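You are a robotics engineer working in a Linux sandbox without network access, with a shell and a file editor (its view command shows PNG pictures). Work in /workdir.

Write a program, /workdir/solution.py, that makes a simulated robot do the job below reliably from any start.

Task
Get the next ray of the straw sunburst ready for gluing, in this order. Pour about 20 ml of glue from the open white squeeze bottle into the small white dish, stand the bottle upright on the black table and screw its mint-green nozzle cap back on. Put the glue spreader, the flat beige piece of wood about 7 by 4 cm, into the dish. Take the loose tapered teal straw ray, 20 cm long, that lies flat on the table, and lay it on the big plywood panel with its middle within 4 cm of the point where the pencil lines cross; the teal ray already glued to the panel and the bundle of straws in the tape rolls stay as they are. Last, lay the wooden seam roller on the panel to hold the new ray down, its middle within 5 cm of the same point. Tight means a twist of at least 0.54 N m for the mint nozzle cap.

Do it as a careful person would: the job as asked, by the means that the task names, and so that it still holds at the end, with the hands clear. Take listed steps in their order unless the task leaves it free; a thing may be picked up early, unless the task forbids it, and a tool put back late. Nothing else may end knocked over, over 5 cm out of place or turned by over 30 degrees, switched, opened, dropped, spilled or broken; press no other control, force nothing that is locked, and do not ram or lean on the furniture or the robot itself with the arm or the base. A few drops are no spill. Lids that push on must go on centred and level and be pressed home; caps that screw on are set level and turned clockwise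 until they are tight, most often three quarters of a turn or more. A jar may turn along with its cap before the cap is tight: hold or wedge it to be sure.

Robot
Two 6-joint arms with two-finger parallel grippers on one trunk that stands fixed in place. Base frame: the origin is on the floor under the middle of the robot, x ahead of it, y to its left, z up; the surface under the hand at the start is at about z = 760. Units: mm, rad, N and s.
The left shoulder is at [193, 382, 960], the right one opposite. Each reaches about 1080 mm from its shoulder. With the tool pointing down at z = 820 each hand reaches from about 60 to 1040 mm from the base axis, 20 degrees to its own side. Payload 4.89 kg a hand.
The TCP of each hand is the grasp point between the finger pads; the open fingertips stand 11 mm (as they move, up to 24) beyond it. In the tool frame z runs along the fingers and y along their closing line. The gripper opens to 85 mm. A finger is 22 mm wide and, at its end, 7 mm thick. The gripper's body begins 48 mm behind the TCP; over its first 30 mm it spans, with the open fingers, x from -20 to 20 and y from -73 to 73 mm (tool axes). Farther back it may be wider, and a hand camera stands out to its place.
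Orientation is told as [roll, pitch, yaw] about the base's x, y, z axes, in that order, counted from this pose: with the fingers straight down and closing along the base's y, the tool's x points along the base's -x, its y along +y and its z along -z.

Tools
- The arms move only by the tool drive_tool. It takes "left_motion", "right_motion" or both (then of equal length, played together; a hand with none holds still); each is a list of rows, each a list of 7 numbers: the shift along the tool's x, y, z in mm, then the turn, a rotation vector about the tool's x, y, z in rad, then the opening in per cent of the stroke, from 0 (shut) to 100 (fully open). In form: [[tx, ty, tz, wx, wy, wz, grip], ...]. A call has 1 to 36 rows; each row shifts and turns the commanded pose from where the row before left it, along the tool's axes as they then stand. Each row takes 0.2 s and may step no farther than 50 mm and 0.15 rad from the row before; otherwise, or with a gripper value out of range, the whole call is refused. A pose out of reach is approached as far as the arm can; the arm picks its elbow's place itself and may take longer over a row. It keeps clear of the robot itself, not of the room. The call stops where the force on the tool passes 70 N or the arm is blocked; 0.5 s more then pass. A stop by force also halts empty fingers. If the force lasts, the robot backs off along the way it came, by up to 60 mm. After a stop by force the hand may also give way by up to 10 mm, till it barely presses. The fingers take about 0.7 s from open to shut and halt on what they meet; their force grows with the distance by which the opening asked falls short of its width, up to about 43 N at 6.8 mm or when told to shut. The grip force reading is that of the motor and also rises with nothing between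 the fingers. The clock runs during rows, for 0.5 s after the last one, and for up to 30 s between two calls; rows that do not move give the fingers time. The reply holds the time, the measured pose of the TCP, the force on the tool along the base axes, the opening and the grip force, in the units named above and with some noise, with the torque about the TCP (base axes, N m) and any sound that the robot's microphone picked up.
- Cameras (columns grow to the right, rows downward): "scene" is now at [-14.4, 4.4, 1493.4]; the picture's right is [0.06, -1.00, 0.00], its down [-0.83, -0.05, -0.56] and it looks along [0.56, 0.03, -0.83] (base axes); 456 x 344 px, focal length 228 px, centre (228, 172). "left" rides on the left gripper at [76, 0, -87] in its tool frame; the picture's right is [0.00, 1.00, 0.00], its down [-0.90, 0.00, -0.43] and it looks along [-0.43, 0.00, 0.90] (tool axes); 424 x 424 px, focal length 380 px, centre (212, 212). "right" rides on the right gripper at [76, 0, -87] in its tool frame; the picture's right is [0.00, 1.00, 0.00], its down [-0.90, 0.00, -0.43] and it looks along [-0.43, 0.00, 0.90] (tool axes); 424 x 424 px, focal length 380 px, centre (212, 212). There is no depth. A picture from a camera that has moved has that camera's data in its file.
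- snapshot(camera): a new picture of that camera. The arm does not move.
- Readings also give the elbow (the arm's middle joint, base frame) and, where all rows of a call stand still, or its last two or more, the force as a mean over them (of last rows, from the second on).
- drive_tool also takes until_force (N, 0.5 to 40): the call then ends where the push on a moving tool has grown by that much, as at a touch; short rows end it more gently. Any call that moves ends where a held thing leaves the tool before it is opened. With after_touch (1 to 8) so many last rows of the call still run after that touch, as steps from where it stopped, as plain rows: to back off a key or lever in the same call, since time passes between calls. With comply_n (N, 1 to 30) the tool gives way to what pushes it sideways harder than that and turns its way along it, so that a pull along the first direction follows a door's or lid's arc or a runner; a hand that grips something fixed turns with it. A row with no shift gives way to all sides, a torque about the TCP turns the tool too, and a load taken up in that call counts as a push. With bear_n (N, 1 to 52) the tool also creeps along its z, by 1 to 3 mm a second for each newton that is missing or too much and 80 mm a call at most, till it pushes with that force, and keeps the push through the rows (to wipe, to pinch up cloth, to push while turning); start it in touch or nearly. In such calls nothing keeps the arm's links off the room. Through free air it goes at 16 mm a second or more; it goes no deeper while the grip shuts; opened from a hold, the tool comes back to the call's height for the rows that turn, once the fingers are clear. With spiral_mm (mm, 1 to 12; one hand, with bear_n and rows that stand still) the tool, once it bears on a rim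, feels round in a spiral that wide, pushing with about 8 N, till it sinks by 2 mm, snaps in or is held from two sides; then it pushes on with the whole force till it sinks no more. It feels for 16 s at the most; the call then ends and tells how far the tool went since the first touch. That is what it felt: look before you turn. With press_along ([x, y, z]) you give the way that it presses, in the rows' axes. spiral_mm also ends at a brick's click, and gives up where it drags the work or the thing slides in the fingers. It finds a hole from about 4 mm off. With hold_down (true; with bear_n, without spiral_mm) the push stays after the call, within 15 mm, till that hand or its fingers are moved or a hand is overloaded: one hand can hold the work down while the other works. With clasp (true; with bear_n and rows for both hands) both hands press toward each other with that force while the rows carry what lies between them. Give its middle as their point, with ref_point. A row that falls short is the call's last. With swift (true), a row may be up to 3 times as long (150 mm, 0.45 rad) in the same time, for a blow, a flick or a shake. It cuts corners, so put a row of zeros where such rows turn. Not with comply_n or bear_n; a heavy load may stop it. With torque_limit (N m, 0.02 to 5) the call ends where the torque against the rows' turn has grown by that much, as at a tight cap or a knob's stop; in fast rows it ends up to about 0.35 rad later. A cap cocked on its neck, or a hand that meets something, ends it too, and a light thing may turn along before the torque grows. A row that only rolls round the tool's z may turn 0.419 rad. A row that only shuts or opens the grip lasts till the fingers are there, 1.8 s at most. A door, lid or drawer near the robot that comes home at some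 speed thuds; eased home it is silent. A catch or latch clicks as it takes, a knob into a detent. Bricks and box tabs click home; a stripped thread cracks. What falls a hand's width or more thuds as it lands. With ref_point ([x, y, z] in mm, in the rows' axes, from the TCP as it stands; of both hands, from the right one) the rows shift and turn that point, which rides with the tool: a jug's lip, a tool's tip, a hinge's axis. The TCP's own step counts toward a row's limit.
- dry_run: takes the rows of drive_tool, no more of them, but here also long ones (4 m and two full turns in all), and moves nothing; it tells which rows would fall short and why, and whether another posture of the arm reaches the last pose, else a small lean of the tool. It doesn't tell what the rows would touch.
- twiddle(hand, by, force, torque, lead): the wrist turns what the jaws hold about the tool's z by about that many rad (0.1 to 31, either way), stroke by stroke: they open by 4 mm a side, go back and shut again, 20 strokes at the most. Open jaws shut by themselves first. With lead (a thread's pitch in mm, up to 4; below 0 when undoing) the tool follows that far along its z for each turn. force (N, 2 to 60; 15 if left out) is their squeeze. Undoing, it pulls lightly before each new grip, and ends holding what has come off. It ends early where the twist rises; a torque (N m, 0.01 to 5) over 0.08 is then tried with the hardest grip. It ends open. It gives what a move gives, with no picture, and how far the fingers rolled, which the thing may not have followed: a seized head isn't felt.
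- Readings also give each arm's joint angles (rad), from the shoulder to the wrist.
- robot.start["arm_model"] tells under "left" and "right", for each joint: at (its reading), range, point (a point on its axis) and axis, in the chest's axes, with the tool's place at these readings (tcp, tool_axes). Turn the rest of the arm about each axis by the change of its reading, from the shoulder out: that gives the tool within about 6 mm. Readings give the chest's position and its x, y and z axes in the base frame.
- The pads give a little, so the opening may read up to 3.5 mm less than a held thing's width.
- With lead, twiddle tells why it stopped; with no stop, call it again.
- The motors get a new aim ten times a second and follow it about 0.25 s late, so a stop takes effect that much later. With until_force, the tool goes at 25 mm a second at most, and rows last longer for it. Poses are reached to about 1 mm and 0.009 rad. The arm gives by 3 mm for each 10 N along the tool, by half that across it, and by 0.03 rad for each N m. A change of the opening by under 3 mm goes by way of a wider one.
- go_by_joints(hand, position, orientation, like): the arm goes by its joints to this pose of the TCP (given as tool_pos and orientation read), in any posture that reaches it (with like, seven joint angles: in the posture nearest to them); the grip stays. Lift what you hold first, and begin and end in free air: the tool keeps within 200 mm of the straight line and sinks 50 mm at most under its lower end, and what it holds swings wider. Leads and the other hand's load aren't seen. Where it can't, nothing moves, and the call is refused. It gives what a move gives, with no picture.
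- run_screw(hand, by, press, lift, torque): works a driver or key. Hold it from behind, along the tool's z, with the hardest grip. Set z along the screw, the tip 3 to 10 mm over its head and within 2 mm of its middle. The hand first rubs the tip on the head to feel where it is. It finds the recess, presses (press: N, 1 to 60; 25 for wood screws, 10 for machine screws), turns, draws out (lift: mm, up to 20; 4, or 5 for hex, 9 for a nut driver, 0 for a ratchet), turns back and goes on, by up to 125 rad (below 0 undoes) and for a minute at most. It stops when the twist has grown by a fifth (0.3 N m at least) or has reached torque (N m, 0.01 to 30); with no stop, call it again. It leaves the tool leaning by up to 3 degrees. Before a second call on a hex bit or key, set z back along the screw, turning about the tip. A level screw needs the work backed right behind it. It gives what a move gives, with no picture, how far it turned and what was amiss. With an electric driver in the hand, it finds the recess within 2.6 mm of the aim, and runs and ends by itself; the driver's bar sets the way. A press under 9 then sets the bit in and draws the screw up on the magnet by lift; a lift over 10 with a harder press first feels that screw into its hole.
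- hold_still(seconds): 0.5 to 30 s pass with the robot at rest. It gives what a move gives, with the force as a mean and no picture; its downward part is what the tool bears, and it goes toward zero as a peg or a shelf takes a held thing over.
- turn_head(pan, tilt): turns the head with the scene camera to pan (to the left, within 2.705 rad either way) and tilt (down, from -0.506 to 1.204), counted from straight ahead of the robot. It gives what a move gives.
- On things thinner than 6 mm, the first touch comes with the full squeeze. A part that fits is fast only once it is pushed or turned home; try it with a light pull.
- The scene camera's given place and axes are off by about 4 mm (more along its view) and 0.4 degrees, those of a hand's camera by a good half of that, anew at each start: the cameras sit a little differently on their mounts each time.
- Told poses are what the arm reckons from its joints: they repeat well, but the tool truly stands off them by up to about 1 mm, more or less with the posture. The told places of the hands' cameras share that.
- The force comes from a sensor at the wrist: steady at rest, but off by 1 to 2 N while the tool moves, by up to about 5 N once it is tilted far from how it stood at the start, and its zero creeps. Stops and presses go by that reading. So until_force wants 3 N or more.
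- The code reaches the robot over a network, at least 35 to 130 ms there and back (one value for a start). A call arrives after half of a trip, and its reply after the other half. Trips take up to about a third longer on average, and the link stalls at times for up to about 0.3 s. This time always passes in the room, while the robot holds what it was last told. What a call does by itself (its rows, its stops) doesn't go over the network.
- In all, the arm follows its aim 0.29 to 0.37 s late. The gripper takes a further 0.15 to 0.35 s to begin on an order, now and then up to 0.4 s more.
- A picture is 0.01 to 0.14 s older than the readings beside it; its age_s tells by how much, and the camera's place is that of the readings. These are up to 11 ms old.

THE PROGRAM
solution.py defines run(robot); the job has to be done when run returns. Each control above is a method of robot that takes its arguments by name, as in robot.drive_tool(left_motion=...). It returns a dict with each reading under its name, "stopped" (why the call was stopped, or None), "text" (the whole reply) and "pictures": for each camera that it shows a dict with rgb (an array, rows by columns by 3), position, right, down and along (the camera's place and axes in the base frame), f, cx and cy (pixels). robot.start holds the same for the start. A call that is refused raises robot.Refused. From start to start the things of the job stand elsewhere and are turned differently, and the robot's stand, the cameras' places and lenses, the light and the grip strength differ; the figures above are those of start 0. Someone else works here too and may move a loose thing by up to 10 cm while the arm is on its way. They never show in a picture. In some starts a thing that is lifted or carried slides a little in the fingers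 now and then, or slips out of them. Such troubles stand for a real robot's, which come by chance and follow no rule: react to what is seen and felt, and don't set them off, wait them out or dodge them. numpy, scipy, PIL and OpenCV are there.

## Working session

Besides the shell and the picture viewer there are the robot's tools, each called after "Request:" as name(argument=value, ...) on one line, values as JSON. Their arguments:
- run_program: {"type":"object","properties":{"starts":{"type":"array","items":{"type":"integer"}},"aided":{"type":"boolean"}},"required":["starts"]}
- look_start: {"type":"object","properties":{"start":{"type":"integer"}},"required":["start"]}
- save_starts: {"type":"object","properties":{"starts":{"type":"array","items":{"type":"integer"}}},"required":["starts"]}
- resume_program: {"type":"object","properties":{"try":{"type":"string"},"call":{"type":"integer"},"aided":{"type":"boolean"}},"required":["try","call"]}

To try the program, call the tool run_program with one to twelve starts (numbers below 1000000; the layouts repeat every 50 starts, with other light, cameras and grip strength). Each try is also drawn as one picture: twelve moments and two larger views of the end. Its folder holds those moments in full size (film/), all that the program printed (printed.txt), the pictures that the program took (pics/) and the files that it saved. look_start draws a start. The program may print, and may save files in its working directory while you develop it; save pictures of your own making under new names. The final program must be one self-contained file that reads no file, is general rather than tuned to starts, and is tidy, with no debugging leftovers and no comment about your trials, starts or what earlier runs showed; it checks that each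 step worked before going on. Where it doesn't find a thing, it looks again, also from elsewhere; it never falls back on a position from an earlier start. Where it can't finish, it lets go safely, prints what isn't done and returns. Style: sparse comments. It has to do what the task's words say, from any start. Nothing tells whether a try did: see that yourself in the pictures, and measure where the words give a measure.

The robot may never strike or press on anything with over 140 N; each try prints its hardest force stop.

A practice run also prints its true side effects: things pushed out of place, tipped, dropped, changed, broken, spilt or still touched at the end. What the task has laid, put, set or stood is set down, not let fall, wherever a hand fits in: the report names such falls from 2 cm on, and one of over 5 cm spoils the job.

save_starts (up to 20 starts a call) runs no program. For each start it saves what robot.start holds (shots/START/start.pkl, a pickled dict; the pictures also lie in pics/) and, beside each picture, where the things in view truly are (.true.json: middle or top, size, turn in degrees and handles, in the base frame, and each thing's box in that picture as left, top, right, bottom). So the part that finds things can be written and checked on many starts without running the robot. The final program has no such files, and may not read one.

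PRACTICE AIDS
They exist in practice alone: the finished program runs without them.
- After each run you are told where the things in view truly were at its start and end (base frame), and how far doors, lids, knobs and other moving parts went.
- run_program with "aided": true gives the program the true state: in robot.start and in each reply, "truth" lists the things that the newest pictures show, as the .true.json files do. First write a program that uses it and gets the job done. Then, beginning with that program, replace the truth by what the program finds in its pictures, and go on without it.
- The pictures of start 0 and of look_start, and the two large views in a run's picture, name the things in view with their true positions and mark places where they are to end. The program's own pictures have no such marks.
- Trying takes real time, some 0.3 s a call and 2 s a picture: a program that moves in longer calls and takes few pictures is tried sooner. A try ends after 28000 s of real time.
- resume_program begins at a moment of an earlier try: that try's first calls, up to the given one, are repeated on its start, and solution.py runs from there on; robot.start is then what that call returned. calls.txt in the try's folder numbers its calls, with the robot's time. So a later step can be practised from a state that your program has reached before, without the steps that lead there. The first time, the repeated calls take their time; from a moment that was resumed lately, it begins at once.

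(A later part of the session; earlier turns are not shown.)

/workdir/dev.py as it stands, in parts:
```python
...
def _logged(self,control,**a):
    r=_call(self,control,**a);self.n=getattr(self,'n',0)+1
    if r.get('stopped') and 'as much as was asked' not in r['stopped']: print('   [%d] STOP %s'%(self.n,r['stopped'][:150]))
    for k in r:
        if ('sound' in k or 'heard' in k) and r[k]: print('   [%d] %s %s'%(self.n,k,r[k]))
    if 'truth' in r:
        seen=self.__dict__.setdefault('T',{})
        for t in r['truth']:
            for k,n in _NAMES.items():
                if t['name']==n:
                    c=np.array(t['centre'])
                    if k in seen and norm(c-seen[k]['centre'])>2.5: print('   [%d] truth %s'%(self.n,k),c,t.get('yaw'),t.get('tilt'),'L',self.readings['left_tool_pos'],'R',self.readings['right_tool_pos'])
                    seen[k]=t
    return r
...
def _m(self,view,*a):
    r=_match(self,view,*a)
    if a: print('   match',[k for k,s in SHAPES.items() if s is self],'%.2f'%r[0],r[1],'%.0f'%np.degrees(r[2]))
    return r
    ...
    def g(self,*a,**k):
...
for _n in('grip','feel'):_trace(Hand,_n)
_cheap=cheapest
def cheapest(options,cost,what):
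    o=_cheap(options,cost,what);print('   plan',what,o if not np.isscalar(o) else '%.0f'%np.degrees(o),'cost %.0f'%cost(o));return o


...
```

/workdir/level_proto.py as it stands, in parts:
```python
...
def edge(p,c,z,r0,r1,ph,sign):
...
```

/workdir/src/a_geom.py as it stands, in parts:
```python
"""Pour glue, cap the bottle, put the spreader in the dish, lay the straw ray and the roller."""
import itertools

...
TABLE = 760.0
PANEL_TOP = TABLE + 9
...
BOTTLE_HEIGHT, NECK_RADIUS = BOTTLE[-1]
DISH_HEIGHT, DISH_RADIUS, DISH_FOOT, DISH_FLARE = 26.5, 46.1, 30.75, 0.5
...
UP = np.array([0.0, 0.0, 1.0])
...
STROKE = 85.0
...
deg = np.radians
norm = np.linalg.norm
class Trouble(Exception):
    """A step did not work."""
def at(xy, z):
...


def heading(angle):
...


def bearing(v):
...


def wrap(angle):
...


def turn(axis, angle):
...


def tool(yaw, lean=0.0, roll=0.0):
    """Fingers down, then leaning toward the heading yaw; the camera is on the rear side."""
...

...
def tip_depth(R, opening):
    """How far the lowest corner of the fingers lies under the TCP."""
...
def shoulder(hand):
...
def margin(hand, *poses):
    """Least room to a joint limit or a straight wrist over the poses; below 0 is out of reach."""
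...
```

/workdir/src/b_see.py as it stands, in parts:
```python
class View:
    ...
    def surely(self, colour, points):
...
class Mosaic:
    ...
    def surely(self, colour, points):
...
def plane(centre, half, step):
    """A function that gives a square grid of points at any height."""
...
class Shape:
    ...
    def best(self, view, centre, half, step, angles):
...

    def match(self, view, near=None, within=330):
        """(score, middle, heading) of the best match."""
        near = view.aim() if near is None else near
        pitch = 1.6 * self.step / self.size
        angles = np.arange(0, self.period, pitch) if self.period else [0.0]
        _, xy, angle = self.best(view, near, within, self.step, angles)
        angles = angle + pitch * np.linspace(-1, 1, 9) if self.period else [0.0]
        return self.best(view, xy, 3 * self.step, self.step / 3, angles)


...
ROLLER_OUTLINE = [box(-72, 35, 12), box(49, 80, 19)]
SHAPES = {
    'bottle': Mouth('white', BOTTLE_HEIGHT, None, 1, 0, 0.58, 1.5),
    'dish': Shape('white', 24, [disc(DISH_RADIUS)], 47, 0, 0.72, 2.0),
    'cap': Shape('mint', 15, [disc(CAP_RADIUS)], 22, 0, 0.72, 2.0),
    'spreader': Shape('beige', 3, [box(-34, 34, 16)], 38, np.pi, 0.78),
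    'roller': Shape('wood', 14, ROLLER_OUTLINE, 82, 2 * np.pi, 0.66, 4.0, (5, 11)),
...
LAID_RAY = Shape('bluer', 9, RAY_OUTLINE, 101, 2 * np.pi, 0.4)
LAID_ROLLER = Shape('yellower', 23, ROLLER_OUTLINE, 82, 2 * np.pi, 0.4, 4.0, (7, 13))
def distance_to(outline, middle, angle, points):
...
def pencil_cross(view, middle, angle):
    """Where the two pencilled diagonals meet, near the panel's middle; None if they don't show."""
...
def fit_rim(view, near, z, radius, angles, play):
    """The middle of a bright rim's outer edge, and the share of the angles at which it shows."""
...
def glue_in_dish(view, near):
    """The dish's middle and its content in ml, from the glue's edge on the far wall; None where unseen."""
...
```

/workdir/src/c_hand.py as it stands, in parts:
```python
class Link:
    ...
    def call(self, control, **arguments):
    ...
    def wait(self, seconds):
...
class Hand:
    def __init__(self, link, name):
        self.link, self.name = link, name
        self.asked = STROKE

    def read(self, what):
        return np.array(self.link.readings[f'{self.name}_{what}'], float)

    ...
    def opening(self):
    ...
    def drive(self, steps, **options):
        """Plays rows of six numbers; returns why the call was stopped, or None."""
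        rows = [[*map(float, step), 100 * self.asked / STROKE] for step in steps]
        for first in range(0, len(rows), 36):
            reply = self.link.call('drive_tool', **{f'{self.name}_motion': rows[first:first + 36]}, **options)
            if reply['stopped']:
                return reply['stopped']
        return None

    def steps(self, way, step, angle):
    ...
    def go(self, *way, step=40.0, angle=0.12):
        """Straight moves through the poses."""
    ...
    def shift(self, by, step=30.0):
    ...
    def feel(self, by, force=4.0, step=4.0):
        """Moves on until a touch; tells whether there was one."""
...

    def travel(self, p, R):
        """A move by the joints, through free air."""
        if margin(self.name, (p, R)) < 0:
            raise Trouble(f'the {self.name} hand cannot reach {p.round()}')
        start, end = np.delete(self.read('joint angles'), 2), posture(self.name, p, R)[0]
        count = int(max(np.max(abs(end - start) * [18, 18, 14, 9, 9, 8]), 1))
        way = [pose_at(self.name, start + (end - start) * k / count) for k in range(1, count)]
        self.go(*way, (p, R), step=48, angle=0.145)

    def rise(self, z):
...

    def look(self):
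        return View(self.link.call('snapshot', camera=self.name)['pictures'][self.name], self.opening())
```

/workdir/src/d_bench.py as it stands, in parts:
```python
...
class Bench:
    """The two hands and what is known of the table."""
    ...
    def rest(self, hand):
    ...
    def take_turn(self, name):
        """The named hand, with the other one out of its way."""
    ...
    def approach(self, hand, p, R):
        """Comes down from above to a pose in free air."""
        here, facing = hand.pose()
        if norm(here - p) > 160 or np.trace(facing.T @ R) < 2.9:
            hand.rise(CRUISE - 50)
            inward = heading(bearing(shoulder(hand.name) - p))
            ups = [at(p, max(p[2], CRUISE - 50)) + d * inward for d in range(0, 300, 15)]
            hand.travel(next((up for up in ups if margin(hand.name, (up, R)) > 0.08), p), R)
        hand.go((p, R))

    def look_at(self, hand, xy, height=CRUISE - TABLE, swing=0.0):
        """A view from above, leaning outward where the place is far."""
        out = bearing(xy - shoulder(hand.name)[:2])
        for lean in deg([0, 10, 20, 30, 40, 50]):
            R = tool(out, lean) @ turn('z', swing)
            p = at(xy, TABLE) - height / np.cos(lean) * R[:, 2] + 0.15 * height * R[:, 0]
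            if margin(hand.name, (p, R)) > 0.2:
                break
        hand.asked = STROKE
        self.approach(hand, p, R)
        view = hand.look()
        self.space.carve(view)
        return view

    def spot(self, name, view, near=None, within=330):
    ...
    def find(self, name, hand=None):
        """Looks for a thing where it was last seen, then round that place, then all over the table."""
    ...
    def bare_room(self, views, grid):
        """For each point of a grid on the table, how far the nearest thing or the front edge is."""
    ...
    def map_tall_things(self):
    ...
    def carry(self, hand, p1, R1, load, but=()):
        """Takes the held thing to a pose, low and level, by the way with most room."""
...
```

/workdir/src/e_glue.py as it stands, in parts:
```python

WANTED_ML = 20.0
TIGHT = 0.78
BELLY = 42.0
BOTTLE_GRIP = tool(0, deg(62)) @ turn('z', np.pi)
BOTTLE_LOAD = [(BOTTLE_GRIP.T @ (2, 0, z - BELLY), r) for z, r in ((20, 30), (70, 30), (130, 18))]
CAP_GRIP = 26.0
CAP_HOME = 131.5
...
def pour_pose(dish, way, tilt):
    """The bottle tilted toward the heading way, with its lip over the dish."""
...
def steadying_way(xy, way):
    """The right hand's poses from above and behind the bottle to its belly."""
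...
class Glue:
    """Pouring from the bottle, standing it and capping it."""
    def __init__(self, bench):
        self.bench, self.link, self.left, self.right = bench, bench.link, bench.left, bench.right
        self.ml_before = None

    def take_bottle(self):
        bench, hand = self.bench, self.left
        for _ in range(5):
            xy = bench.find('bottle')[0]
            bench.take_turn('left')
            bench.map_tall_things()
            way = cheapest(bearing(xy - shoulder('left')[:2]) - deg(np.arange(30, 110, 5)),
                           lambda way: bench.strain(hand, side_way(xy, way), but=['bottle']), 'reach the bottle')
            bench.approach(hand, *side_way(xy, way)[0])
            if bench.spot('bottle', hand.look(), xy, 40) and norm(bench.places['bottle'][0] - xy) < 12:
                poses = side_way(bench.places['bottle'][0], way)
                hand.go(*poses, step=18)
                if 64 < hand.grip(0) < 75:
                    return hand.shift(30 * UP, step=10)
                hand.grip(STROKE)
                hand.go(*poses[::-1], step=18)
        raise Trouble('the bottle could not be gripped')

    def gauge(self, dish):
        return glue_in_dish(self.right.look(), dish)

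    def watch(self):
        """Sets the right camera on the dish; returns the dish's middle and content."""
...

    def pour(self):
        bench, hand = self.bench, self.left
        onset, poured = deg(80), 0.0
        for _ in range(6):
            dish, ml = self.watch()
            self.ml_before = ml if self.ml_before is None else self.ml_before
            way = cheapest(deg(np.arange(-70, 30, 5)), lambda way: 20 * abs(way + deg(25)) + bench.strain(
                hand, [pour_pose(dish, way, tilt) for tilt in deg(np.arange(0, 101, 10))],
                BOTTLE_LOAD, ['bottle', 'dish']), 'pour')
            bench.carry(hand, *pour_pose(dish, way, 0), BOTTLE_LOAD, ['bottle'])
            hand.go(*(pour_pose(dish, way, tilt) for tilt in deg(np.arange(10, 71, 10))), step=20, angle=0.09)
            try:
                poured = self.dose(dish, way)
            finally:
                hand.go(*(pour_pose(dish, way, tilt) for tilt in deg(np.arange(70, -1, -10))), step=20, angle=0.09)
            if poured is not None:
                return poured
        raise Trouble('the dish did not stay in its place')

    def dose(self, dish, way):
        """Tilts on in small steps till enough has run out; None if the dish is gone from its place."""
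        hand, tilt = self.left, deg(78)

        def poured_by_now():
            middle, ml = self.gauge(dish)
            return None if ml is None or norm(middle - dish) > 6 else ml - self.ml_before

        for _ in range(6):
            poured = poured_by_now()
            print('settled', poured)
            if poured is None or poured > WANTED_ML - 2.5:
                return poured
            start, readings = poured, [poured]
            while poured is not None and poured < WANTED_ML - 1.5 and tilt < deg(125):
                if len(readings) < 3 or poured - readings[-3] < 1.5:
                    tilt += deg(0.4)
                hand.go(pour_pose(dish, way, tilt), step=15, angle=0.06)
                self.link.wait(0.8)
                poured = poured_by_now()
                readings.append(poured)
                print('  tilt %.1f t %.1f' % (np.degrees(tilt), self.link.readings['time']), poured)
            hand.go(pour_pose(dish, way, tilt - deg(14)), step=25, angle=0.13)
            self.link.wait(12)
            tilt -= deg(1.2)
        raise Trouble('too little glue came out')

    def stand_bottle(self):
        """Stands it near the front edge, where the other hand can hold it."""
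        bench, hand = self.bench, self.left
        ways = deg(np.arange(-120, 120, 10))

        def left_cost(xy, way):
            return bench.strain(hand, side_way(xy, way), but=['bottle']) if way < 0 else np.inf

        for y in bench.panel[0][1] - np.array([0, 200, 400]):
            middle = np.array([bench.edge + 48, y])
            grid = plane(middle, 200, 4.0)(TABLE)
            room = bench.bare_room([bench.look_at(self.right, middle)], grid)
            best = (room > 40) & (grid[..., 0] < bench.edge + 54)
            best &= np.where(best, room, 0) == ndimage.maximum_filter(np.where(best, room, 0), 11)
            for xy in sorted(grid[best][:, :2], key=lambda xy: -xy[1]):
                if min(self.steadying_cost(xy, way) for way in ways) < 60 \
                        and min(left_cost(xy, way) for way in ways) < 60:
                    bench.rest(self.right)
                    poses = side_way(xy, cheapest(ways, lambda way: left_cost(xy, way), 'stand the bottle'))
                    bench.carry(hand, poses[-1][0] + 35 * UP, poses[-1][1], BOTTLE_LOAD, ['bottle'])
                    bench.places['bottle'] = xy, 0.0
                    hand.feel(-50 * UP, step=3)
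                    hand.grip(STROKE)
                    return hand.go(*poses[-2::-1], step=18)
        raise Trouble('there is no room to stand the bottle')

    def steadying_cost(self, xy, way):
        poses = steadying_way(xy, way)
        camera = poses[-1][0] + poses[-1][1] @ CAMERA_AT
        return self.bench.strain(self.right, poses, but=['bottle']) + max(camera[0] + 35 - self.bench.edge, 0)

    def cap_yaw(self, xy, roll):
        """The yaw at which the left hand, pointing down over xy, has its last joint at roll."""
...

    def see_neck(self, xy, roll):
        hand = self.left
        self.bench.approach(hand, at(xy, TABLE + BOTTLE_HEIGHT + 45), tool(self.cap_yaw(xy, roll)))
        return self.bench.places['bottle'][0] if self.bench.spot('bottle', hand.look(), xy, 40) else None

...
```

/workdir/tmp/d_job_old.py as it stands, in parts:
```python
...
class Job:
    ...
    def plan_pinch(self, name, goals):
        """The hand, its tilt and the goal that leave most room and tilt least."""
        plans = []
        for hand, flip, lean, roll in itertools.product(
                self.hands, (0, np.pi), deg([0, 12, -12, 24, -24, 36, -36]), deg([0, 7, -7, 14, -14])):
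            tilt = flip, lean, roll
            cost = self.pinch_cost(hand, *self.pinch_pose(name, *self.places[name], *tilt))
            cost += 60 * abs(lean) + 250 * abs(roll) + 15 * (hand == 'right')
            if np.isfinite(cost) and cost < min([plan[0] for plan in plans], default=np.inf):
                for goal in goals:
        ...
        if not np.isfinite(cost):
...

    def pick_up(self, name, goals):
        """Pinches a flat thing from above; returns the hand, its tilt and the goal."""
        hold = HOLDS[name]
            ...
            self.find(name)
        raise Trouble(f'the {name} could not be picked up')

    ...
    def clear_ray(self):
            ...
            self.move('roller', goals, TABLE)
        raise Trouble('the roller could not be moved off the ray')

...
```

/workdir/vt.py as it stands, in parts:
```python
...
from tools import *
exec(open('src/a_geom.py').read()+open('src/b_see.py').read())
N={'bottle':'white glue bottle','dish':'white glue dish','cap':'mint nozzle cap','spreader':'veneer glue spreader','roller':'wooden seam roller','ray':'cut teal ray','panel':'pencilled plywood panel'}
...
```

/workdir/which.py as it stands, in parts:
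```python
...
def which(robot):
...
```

View /workdir/tmp/a.png

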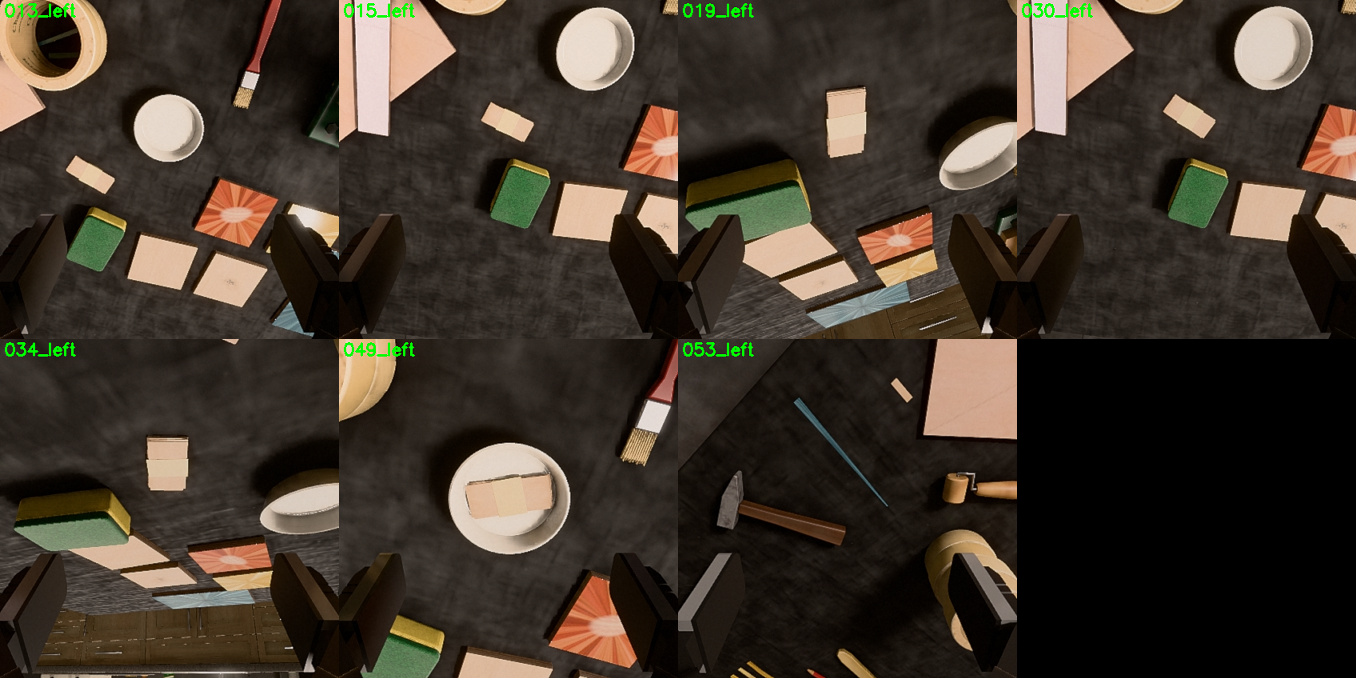

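```bash
cd /workdir; python - <<'E'
def sub(f,*pairs):
    s=open(f).read()
    for a,b in zip(pairs[::2],pairs[1::2]):
        assert a in s,(f,a)
        s=s.replace(a,b)
    open(f,'w').write(s)
open('ed.py','w').write('''def sub(f,*pairs):
    s=open(f).read()
    for a,b in zip(pairs[::2],pairs[1::2]):
        assert a in s,(f,a)
        s=s.replace(a,b)
    open(f,'w').write(s)
def cut(f,a,b,new):
    s=open(f).read();i=s.index(a);j=s.index(b,i) if b else len(s);open(f,'w').write(s[:i]+new+s[j:])
''')
from ed import *
sub('src/b_see.py','''    def match(self, view, near=None, within=330):''','''    def match(self, view, near=None, within=330, facing=None):''',
'''        _, xy, angle = self.best(view, near, within, self.step, angles)
''','''        if facing is not None:
            angles = facing + np.arange(-0.35, 0.35, pitch)
        _, xy, angle = self.best(view, near, within, self.step, angles)
''')
sub('src/c_hand.py','''        self.asked = STROKE

''','''        self.asked = STROKE
        self.taken_at = None

''','''            if reply['stopped']:
                return''','''            if reply['stopped']:
                if 'left the tool' in reply['stopped']:
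                    self.taken_at = None
                return''','''    def look(self):''','''    def take(self, least, most):
        """Shuts the fingers; tells whether they hold a thing of such a width."""
        self.taken_at = self.pose() if least < self.grip(0) < most else None
        return self.holds()

    def holds(self):
        return self.taken_at is not None and self.opening() > 0.3

    def release(self, width):
        self.taken_at = None
        self.grip(width)

    def twist(self, by, step, **options):
        count = max(1, int(np.ceil(abs(by) / step)))
        return self.drive([(0, 0, 0, 0, 0, by / count)] * count, **options)

    def look(self):''','''        self.go(*way, (p, R), step=48, angle=0.145)
''','''        self.go(*way, (p, R), *onward, step=48, angle=0.145)
''','def travel(self, p, R):','def travel(self, p, R, *onward):','''"""A move by the joints, through free air."""''','''"""A move by the joints through free air, then straight on through further poses."""''')
sub('src/d_bench.py','''            hand.travel(next((up for up in ups if margin(hand.name, (up, R)) > 0.08), p), R)
        hand.go((p, R))
''','''            hand.travel(next((up for up in ups if margin(hand.name, (up, R)) > 0.08), p), R, (p, R))
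        else:
            hand.go((p, R))
''','''        hand.asked = STROKE
        self.approach(hand, p, R)''','''        if not hand.holds():
            hand.asked = STROKE
        self.approach(hand, p, R)''')
open('src/d_bench.py','a').write('''
    def let_go(self):
        """Sets held things back down where they were taken, opens the hands and draws them clear."""
        for hand in self.hands.values():
            with contextlib.suppress(Trouble):
                if hand.holds() and norm(hand.pose()[0] - hand.taken_at[0]) > 5:
                    with contextlib.suppress(Trouble):
                        self.carry(hand, hand.taken_at[0] + 40 * UP, hand.taken_at[1], [((0, 0, 20), 35)])
                    hand.feel(min(hand.taken_at[0][2] - hand.pose()[0][2] - 5, -5) * UP)
                hand.release(min(hand.opening() + 16, STROKE))
                p, R = hand.pose()
                if p[2] < TABLE + 220:
                    hand.shift(-70 * R[:, 2], step=15)
                self.rest(hand)
''')
sub('src/a_geom.py','import itertools','import contextlib\nimport itertools')

sub('src/e_glue.py','''                if 64 < hand.grip(0) < 75:
                    return hand.shift(30 * UP, step=10)
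                hand.grip(STROKE)''','''                if hand.take(64, 75):
                    return hand.shift(30 * UP, step=10)
                hand.release(STROKE)''','''    def gauge(self, dish):
        return glue_in_dish(self.right.look(), dish)

''','','''WANTED_ML = 20.0
''','''WANTED_ML = 20.0
GAUGE_BIAS_ML = 3.0  # the wall's shadow hides the edge of a low pool
''')
cut('src/e_glue.py','    def pour(self):','    def stand_bottle(self):','''    def pour(self):
        bench, hand = self.bench, self.left
        if self.ml_goal is None:
            bench.find('dish')
        self.take_bottle()
        for _ in range(6):
            dish, ml = self.watch()
            self.ml_goal = self.ml_goal or ml + WANTED_ML + GAUGE_BIAS_ML
            if ml > self.ml_goal - 2:
                return self.stand_bottle()
            way = cheapest(deg(np.arange(-70, 30, 5)), lambda way: 20 * abs(way + deg(25)) + bench.strain(
                hand, [pour_pose(dish, way, tilt) for tilt in deg(np.arange(0, 101, 10))],
                BOTTLE_LOAD, ['bottle', 'dish']), 'pour')
            bench.carry(hand, *pour_pose(dish, way, 0), BOTTLE_LOAD, ['bottle', 'dish'])
            tilting = [pour_pose(dish, way, tilt) for tilt in deg(np.arange(0, 71, 10))]
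            hand.go(*tilting, step=25, angle=0.09)
            try:
                enough = self.dose(dish, way)
            finally:
                hand.go(*tilting[::-1], step=25, angle=0.09)
            if enough:
                return self.stand_bottle()
        raise Trouble('the dish did not stay in its place')

    def dose(self, dish, way):
        """Tilts on in small steps till enough has run out; False if the dish is gone from its place."""
        hand, tilt = self.left, deg(80)

        def missing():
            for _ in range(2):
                middle, ml = glue_in_dish(self.right.look(), dish)
                if ml is not None and norm(middle - dish) < 6:
                    return self.ml_goal - ml
            return None

        for _ in range(6):
            lack = [missing()]
            print('settled', lack)
            if lack[0] is None or lack[0] < 2:
                return lack[0] is not None
            while lack[-1] is not None and lack[-1] > 1 and tilt < deg(120):
                if len(lack) < 4 or lack[-4] - lack[-1] < (2.5 if lack[-1] > 7 else 1.2):
                    tilt += deg(0.4)
                hand.go(pour_pose(dish, way, tilt), step=15, angle=0.06)
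                lack.append(missing())
                print('  tilt %.1f t %.1f' % (np.degrees(tilt), self.link.readings['time']), lack[-1] and round(lack[-1], 1))
            hand.go(pour_pose(dish, way, tilt - deg(14)), step=25, angle=0.13)
            self.link.wait(7)
            tilt -= deg(0.8)
        raise Trouble('too little glue came out')

''')
sub('src/e_glue.py','self.ml_before = None','self.ml_goal = None','''                    hand.grip(STROKE)
                    return hand.go(*poses[-2::-1], step=18)
''','''                    hand.release(STROKE)
                    return hand.go(*poses[-2::-1], step=18)
''','''        return self.bench.strain(self.right, poses, but=['bottle']) + max(camera[0] + 35 - self.bench.edge, 0)
''','''        return self.bench.strain(self.right, poses, but=['bottle']) + max(camera[0] + 25 - self.bench.edge, 0) \\
            + 20 * abs(way - bearing(xy - shoulder('right')[:2]))
''')
cut('src/e_glue.py','    def see_neck(self',None,'''    def see_neck(self, xy):
        return self.bench.places['bottle'][0] if self.bench.spot('bottle', self.left.look(), xy, 40) else None

    def steady_bottle(self):
        """The right hand holds the standing bottle; returns its way there."""
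        bench = self.bench
        for attempt in range(5):
            xy = (bench.find('bottle') if attempt else bench.places['bottle'])[0]
            bench.map_tall_things()
            way = cheapest(deg(np.arange(-60, 120, 5)), lambda way: self.steadying_cost(xy, way), 'hold the bottle')
            poses = steadying_way(xy, way)
            bench.take_turn('right').asked = STROKE
            bench.approach(self.right, *poses[0])
            self.right.go(poses[1], step=25)
            bench.approach(self.left, at(xy, TABLE + BOTTLE_HEIGHT + 45), tool(self.cap_yaw(xy, np.pi / 2)))
            now = self.see_neck(xy)
            if now is not None and norm(now - xy) < 12:
                self.right.go(*steadying_way(now, way)[1:], step=15)
                if self.right.take(64, 75):
                    # Views from opposite sides cancel the camera's own error.
                    first = self.see_neck(now)
                    self.left.twist(np.pi, 0.3)
                    second = self.see_neck(now)
                    if first is not None and second is not None:
                        print('neck', first, second)
                        bench.places['bottle'] = (first + second) / 2, 0.0
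                        return poses
                self.right.release(STROKE)
            self.right.go(*poses[1::-1], step=25)
        raise Trouble('the bottle could not be held')

    def take_cap(self):
        bench, hand = self.bench, self.left
        for attempt in range(5):
            xy = (bench.find('cap', hand) if attempt or 'cap' not in bench.places else bench.places['cap'])[0]
            yaw = cheapest(self.cap_yaw(xy, deg(np.arange(150, -60, -15))), lambda yaw: bench.strain(
                hand, [(at(xy, TABLE + CAP_GRIP), tool(yaw - back)) for back in (0, np.pi / 4, np.pi / 2)],
                but=['cap']), 'reach the cap')
            R = tool(yaw - np.pi / 2)
            bench.approach(hand, at(xy, TABLE + 95), R)
            if bench.spot('cap', hand.look(), xy, 40) and norm(bench.places['cap'][0] - xy) < 12:
                p = at((bench.places['cap'][0] + xy) / 2, TABLE + CAP_GRIP)
                hand.asked = 66
                hand.go((p + 20 * UP, R))
                if not hand.feel(-20 * UP):
                    # A first pinch at right angles centres the cap both ways.
                    hand.grip(39)
                    hand.grip(62)
                    hand.go((p, tool(yaw)))
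                    if hand.take(38, 46):
                        return
                hand.release(66)
                hand.shift(70 * UP)
        raise Trouble('the cap could not be gripped')

    def screw_on(self):
        bench, hand = self.bench, self.left
        neck = bench.places['bottle'][0]
        p, R = hand.pose()
        grip = p[2] - TABLE
        above = TABLE + BOTTLE_HEIGHT + grip + 15
        hand.go((at(p, above), R), step=25)
        bench.carry(hand, at(neck, above), tool(self.cap_yaw(neck, 2.7)), (), ['bottle', 'cap'])
        slack = self.link.wait(0.5)['left_torque'][2]
        hand.feel(-40 * UP, step=2)
        for _ in range(5):
            stopped = hand.twist(hand.read('joint angles')[6] + 2.7, 0.12, bear_n=5, torque_limit=0.3)
            print('screw', hand.pose()[0], hand.read('torque'), stopped)
            hand.taken_at = None
            if stopped:
                break
            hand.grip(52)
            hand.twist(-5.4, 0.4)
            hand.grip(0)
        if hand.pose()[0][2] - grip - TABLE > CAP_HOME + 2:
            raise Trouble('the cap did not go down its thread')
        for _ in range(15):
            torque = self.link.wait(0.5)['left_torque'][2] - slack
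            print('  torque', torque)
            if torque >= TIGHT:
                return
            hand.twist(0.04, 0.02)
        raise Trouble('the cap did not get tight')

    def cap_bottle(self):
        poses = self.steady_bottle()
        self.take_cap()
        self.screw_on()
        self.left.release(60)
        self.left.shift(80 * UP)
        del self.bench.places['cap']
        self.right.release(STROKE)
        self.right.go(*poses[1::-1], step=20)
''')
E
cat > src/f_flat.py <<'E'


HOVER = 120.0
OVERHANG = 42.0


class Pinch:
    """How a flat thing is gripped from above."""

    def __init__(self, along, height, opening, widths, length, rolls):
        self.along, self.height, self.opening = along, height, opening
        self.widths, self.length, self.rolls = widths, length, deg(rolls)
        self.load = [((x, 0, 15), 15) for x in np.linspace(-length, length, 4)]

    def pose(self, xy, angle, flip, lean, roll):
        R = tool(angle + flip, lean, roll)
        point = at(xy, TABLE + self.height) + self.along * heading(angle)
        return point + R[:, 2] * (TABLE + tip_depth(R, self.opening) - point[2]) / R[2, 2], R


PINCHES = {'spreader': Pinch(0, 2, 48, (27, 36), 30, [0]),
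           'roller': Pinch(-8, 13, 42, (17, 29), 75, [0, 7, -7, 14, -14])}


def ray_pose(point, angle, roll):
    """The right hand with its pads on the ray's faces; at a right angle of roll the ray lies flat."""
    R = tool(angle, deg(20), -roll)
    return point - 17 * R[:, 2], R


class Layout:
    """The spreader, the ray and the roller."""

    def __init__(self, bench):
        self.bench = bench
        self.cross = self.laid = None

    def plan_pinch(self, name, goals):
        """The hand, its tilt and the goal that leave most room and tilt least."""
        bench, pinch = self.bench, PINCHES[name]

        @functools.cache
        def strain(hand, tilt, goal):
            p, R = pinch.pose(*(bench.places[name] if goal is None else goals[goal]), *tilt)
            return bench.strain(hand, [(p, R), (p + 45 * UP, R), (p - HOVER * R[:, 2], R)],
                                but=['dish'] if goal is not None else [])

        def cost(option):
            hand, tilt, goal = option
            start = strain(hand, tilt, None) + 60 * abs(tilt[1]) + 250 * abs(tilt[2]) + 15 * (hand is bench.right)
            return start + strain(hand, tilt, goal) + 0.1 * goal if np.isfinite(start) else start

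        tilts = itertools.product((0, np.pi), deg([0, 12, -12, 24, -24, 36, -36]), pinch.rolls)
        hand, tilt, goal = cheapest(list(itertools.product(bench.hands.values(), tilts, range(len(goals)))),
                                    cost, f'move the {name}')
        return hand, tilt, goals[goal]

    def pick_up(self, name, goals):
        """Pinches a flat thing from above; returns the hand, its tilt and the goal."""
        bench, pinch = self.bench, PINCHES[name]
        for _ in range(5):
            xy, angle = bench.find(name)
            bench.map_tall_things()
            hand, tilt, goal = self.plan_pinch(name, goals)
            p, R = pinch.pose(xy, angle, *tilt)
            bench.take_turn(hand.name).asked = STROKE
            bench.approach(hand, p - HOVER * R[:, 2], R)
            score, now, facing = SHAPES[name].match(hand.look(), xy, 30, angle)
            if score < 0.8 * SHAPES[name].enough or norm(now - xy) > 15 or abs(facing - angle) > deg(10):
                continue
            p, R = pinch.pose(now, facing, *tilt)
            hand.asked = pinch.opening
            hand.go((p + 35 * UP, R))
            hand.feel(-50 * UP)
            if abs(hand.pose()[0][2] - p[2]) < 3.5:
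                hand.shift((0.3 + max(tip_depth(R, pinch.widths[0]) - tip_depth(R, pinch.opening), 0)) * UP)
                if hand.take(*pinch.widths):
                    hand.shift(42 * UP, step=12)
                    return hand, tilt, goal
                hand.release(pinch.opening)
            hand.go((p + 45 * UP, R), (p - HOVER * R[:, 2], R))
        raise Trouble(f'the {name} could not be picked up')

    def bring(self, name, goals):
        """Picks a flat thing up and holds it over one of the goals; returns the hand and that goal."""
        hand, tilt, goal = self.pick_up(name, goals)
        p, R = PINCHES[name].pose(*goal, *tilt)
        self.bench.carry(hand, p + 45 * UP, R, PINCHES[name].load, ['dish'] if name == 'spreader' else [])
        return hand, goal

    def leave(self, hand, name, goal):
        if not hand.holds():
            raise Trouble(f'the {name} slipped out')
        self.bench.places[name] = goal
        hand.release(PINCHES[name].opening - 4)
        p, R = hand.pose()
        hand.go((p + 45 * UP, R), (p + 45 * UP - 70 * R[:, 2], R), step=20)

    def place_spreader(self):
        bench = self.bench
        dish = bench.find('dish')[0]
        hand, goal = self.bring('spreader', [(dish, angle) for angle in deg(np.arange(0, 360, 30))])
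        middle, share = fit_rim(hand.look(), dish, TABLE + DISH_HEIGHT, DISH_RADIUS, deg(np.arange(0, 360, 4)), 8)
        print('rim', middle, share)
        if share < 0.3:
            raise Trouble('the dish is gone from its place')
        hand.shift(at(middle - dish, -23), step=8)
        self.leave(hand, 'spreader', goal)
        view = bench.look_at(hand, dish, 170)
        if not bench.spot('dish', view, dish, 12):
            print('dish unseen')

    def cross_lines(self):
        """Finds the pencil cross and the heading for the new ray, which keeps it off the glued one."""
        bench = self.bench
        for swing in (0, 1, -1):
            view = bench.look_at(bench.take_turn('right'), bench.panel[0], 200, swing)
            self.cross = pencil_cross(view, *bench.panel)
            if self.cross is not None:
                break
        else:
            self.cross = bench.panel[0]
        grid = plane(self.cross, 100, 2.0)(PANEL_TOP)
        glued = (grid[view.surely('bluer', grid) > 0.5][:, :2] - self.cross).sum(0)
        angle = wrap(2 * bench.panel[1]) / 2
        aside = heading(angle + np.pi / 2)[:2]
        print('cross', self.cross, glued)
        return self.cross - 14 * np.copysign(1, aside @ glued) * aside, angle

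    def clear_ray(self):
        """Lays the roller aside if it lies on the ray or in its way to the table's edge."""
        bench = self.bench
        for _ in range(4):
            roller, ray = bench.find('roller'), bench.find('ray')
            tip = ray[0] + 100 * heading(ray[1])[:2]
            line = np.linspace(tip, (bench.edge, ray[0][1]), 30)
            if min(distance_to(part, *roller, line).min() for part in ROLLER_OUTLINE) > 25:
                return
            views = [bench.look_at(bench.right, ray[0] + shift) for shift in ((60, -100), (150, 120))]
            grid = plane(ray[0] + (100, 0), 300, 4.0)(TABLE)
            room, spots = bench.bare_room(views, grid), []
            for xy, angle in itertools.product(grid[::4, ::4, :2].reshape(-1, 2), deg(np.arange(0, 180, 22.5))):
                body = xy + np.linspace(-72, 72, 7)[:, None] * heading(angle)[:2]
                free = room[tuple(np.clip(np.rint((body - grid[0, 0, :2]) / 4), 0, len(room) - 1).astype(int).T)].min()
                if free > 28 and body[:, 0].min() > bench.edge + 110 and norm(body[:, None] - line, axis=2).min() > 70:
                    spots.append((0.1 * norm(xy - bench.panel[0]) - min(free, 45), xy, angle))
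            spots.sort(key=lambda spot: spot[0])
            hand, goal = self.bring('roller', [(xy, a + flip) for _, xy, a in spots[:15] for flip in (0, np.pi)])
            hand.feel(-55 * UP, force=3.5)
            self.leave(hand, 'roller', goal)
        raise Trouble('the roller could not be moved off the ray')

    def slide_ray_out(self):
        """Slides the ray under the shut fingertips till its wide end juts over the edge; returns its place."""
        bench, hand = self.bench, self.bench.take_turn('right')
        xy, angle = bench.places['ray']
        for _ in range(6):
            angle = wrap(angle)
            hand.asked = STROKE
            bench.approach(hand, at(xy, TABLE + HOVER) - 25 * heading(angle), tool(np.clip(angle, -1, 2)))
            score, now, facing = SHAPES['ray'].match(hand.look(), xy, 30, angle)
            if score < 0.7 * SHAPES['ray'].enough or norm(now - xy) > 25:
                xy, angle = bench.find('ray', hand)
                continue
            if abs(now[0] - 100 - bench.edge + OVERHANG) < 8 and deg(-4) < facing < deg(10):
                return now, facing
            press, R = at(now, TABLE) - 25 * heading(facing), hand.pose()[1]
            hand.asked = 0
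            hand.go((press + 45 * UP, R), step=15)
            hand.feel(-30 * UP)
            spin = np.clip(deg(2) - facing, -1, 1)
            angle = facing + spin
            goal = at((bench.edge - OVERHANG + 75 if abs(angle) < 0.1 else press[0], press[1]), hand.pose()[0][2])
            hand.drive(hand.steps([(goal, turn('z', spin) @ R)], 7, 0.05), bear_n=4)
            hand.shift(25 * UP, step=12)
            xy = goal[:2] + 25 * heading(angle)[:2]
            bench.places['ray'] = xy, angle
        raise Trouble("the ray could not be slid to the table's edge")

    def lay_ray(self):
        bench, hand = self.bench, self.bench.right
        if self.cross is None:
            self.laid = self.cross_lines()
        self.clear_ray()
        xy, angle = self.slide_ray_out()
        point = at(xy, TABLE) - 84 * heading(angle)
        p, R = ray_pose(point, angle, deg(90))
        hand.asked = 30
        hand.travel(p - 70 * R[:, 2] + 130 * UP, R)
        hand.go((p - 70 * R[:, 2], R))
        hand.go((p, R), step=14)
        if not hand.take(0.3, 3):
            raise Trouble('the ray was not gripped')
        # On edge, the ray carries its own weight without bending.
        hand.go(*(ray_pose(point + 6 * UP, angle, roll) for roll in deg([80, 65, 50, 35, 20, 8])), angle=0.07)
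        hand.shift(55 * UP, step=10)
        middle, angle = self.laid
        point = at(middle, PANEL_TOP) - 84 * heading(angle)
        p, R = ray_pose(point + 50 * UP, angle, deg(8))
        bench.map_tall_things()
        bench.carry(hand, p, R, [(R.T @ (point + 50 * UP + u * heading(angle) - p), 8) for u in (60, 120, 180)])
        hand.go(ray_pose(point + 22 * UP, angle, deg(25)), step=10, angle=0.07)
        hand.feel(-25 * UP, force=3.5, step=3)
        bench.places['ray'] = middle, angle
        hand.release(14)
        hand.shift(-50 * hand.pose()[1][:, 2], step=10)
        score, xy, angle = LAID_RAY.match(bench.look_at(hand, self.cross, 200), middle, 30, angle)
        if score < LAID_RAY.enough or norm(xy - self.cross) > 34:
            raise Trouble('the ray does not lie at the cross')
        self.laid = xy, angle

    def lay_roller(self):
        xy, angle = self.laid
        along = heading(angle)[:2]
        middle = xy + ((self.cross - xy) @ along) * along
        hand, goal = self.bring('roller', [(middle, angle), (middle, angle + np.pi)])
        hand.feel(-55 * UP, force=3.5)
        self.leave(hand, 'roller', goal)
        score, xy, _ = LAID_ROLLER.match(self.bench.look_at(hand, self.cross, 200), middle, 45)
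        if score < LAID_ROLLER.enough or norm(xy - self.cross) > 42:
            raise Trouble('the roller does not lie at the cross')
E
cat > src/g_run.py <<'E'


def attempt(bench, step, times=3):
    """Tries a step anew after trouble; tells whether it got done."""
    for _ in range(times):
        try:
            step()
            return True
        except Trouble as trouble:
            print(f'Trouble: {trouble}.')
            bench.let_go()
    return False


def run(robot):
    bench = Bench(robot)
    glue, layout = Glue(bench), Layout(bench)
    steps = [('look over the table', bench.survey),
             ("find the table's edge", bench.feel_edge),
             ('pour the glue and stand the bottle', glue.pour),
             ('screw the cap on', glue.cap_bottle),
             ('put the spreader in the dish', layout.place_spreader),
             ('lay the ray', layout.lay_ray),
             ('lay the roller on the ray', layout.lay_roller)]
    for index, (_, step) in enumerate(steps):
        if not attempt(bench, step):
            print('Not done: ' + '; '.join(name for name, _ in steps[index:]) + '.')
            return
    print('All done.')
E
sed -i 's/^import itertools/import functools\nimport itertools/' src/a_geom.py
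cat > t5.py <<'E'

def weigh(g,n=3):
    l,h=g.link,g.left;p,R=h.pose();D=[]
    def f(): return l.wait(0.5)['left_mean force'][2]
    def rows(*r): l.call('drive_tool',left_motion=[[*map(float,R.T@(z*UP)),0,0,0,g] for z,g in r])
    rows((0,90),(0,90));h.asked=76.5;ahead=heading(bearing(R[:,2]))
    for k in range(n):
        h.go((p+(k+.5)*3.5*ahead,R));l.wait(1);F=[f()]
        for i in range(25):
            rows((0,0),(0,0),(0,0),(3,0));F.append(f())
            rows((-3,0),(0,90),(0,90),(0,90));F.append(f())
        F=np.array(F);D.append(F[1::2]-(F[:-1:2]+F[2::2])/2)
    D=np.array(D);print('WEIGHT',D.mean(1).round(2),'mean %.3f'%D.mean())
_run=run
def run(robot):
    s=which(robot);b=Bench(robot);g,f=Glue(b),Layout(b)
    attempt(b,b.survey,1);attempt(b,b.feel_edge,1)
    if s in GLUE:
        if attempt(b,g.pour,2) and attempt(b,g.cap_bottle,1) and s in FULL:
            attempt(b,f.place_spreader,1) and attempt(b,f.lay_ray,1) and attempt(b,f.lay_roller,1)
    else:
        attempt(b,f.place_spreader,1);attempt(b,f.lay_ray,2) and attempt(b,f.lay_roller,1)
GLUE=FULL=(1,)
E
python - <<'E'
from ed import *
sub('/workdir/dev.py',"print('   plan',what,o if not np.isscalar(o) else '%.0f'%np.degrees(o),'cost %.0f'%cost(o))","print('   plan',what,_f(o),'cost %.0f'%cost(o))","_cheap=cheapest","def _f(o): return '('+' '.join(map(_f,o))+')' if isinstance(o,tuple) else getattr(o,'name',None) or '%.3g'%o\n_cheap=cheapest",
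"[k for k,s in SHAPES.items() if s is self]","*[k for k,s in SHAPES.items() if s is self]",
"print('   [%d] truth %s'%(self.n,k),c,t.get('yaw'),t.get('tilt'),'L',self.readings['left_tool_pos'],'R',self.readings['right_tool_pos'])",
"print('   [%d] truth %s'%(self.n,k),c,t.get('yaw'),t.get('tilt'),'off',*[(self.readings[h+'_tool_pos']-c).round() for h in('left','right') if norm(self.readings[h+'_tool_pos']-c)<450])")
E
./mk.sh dev.py which.py t5.py; python -m pyflakes solution.py 2>/dev/null | head
```

```text
(no output)
```

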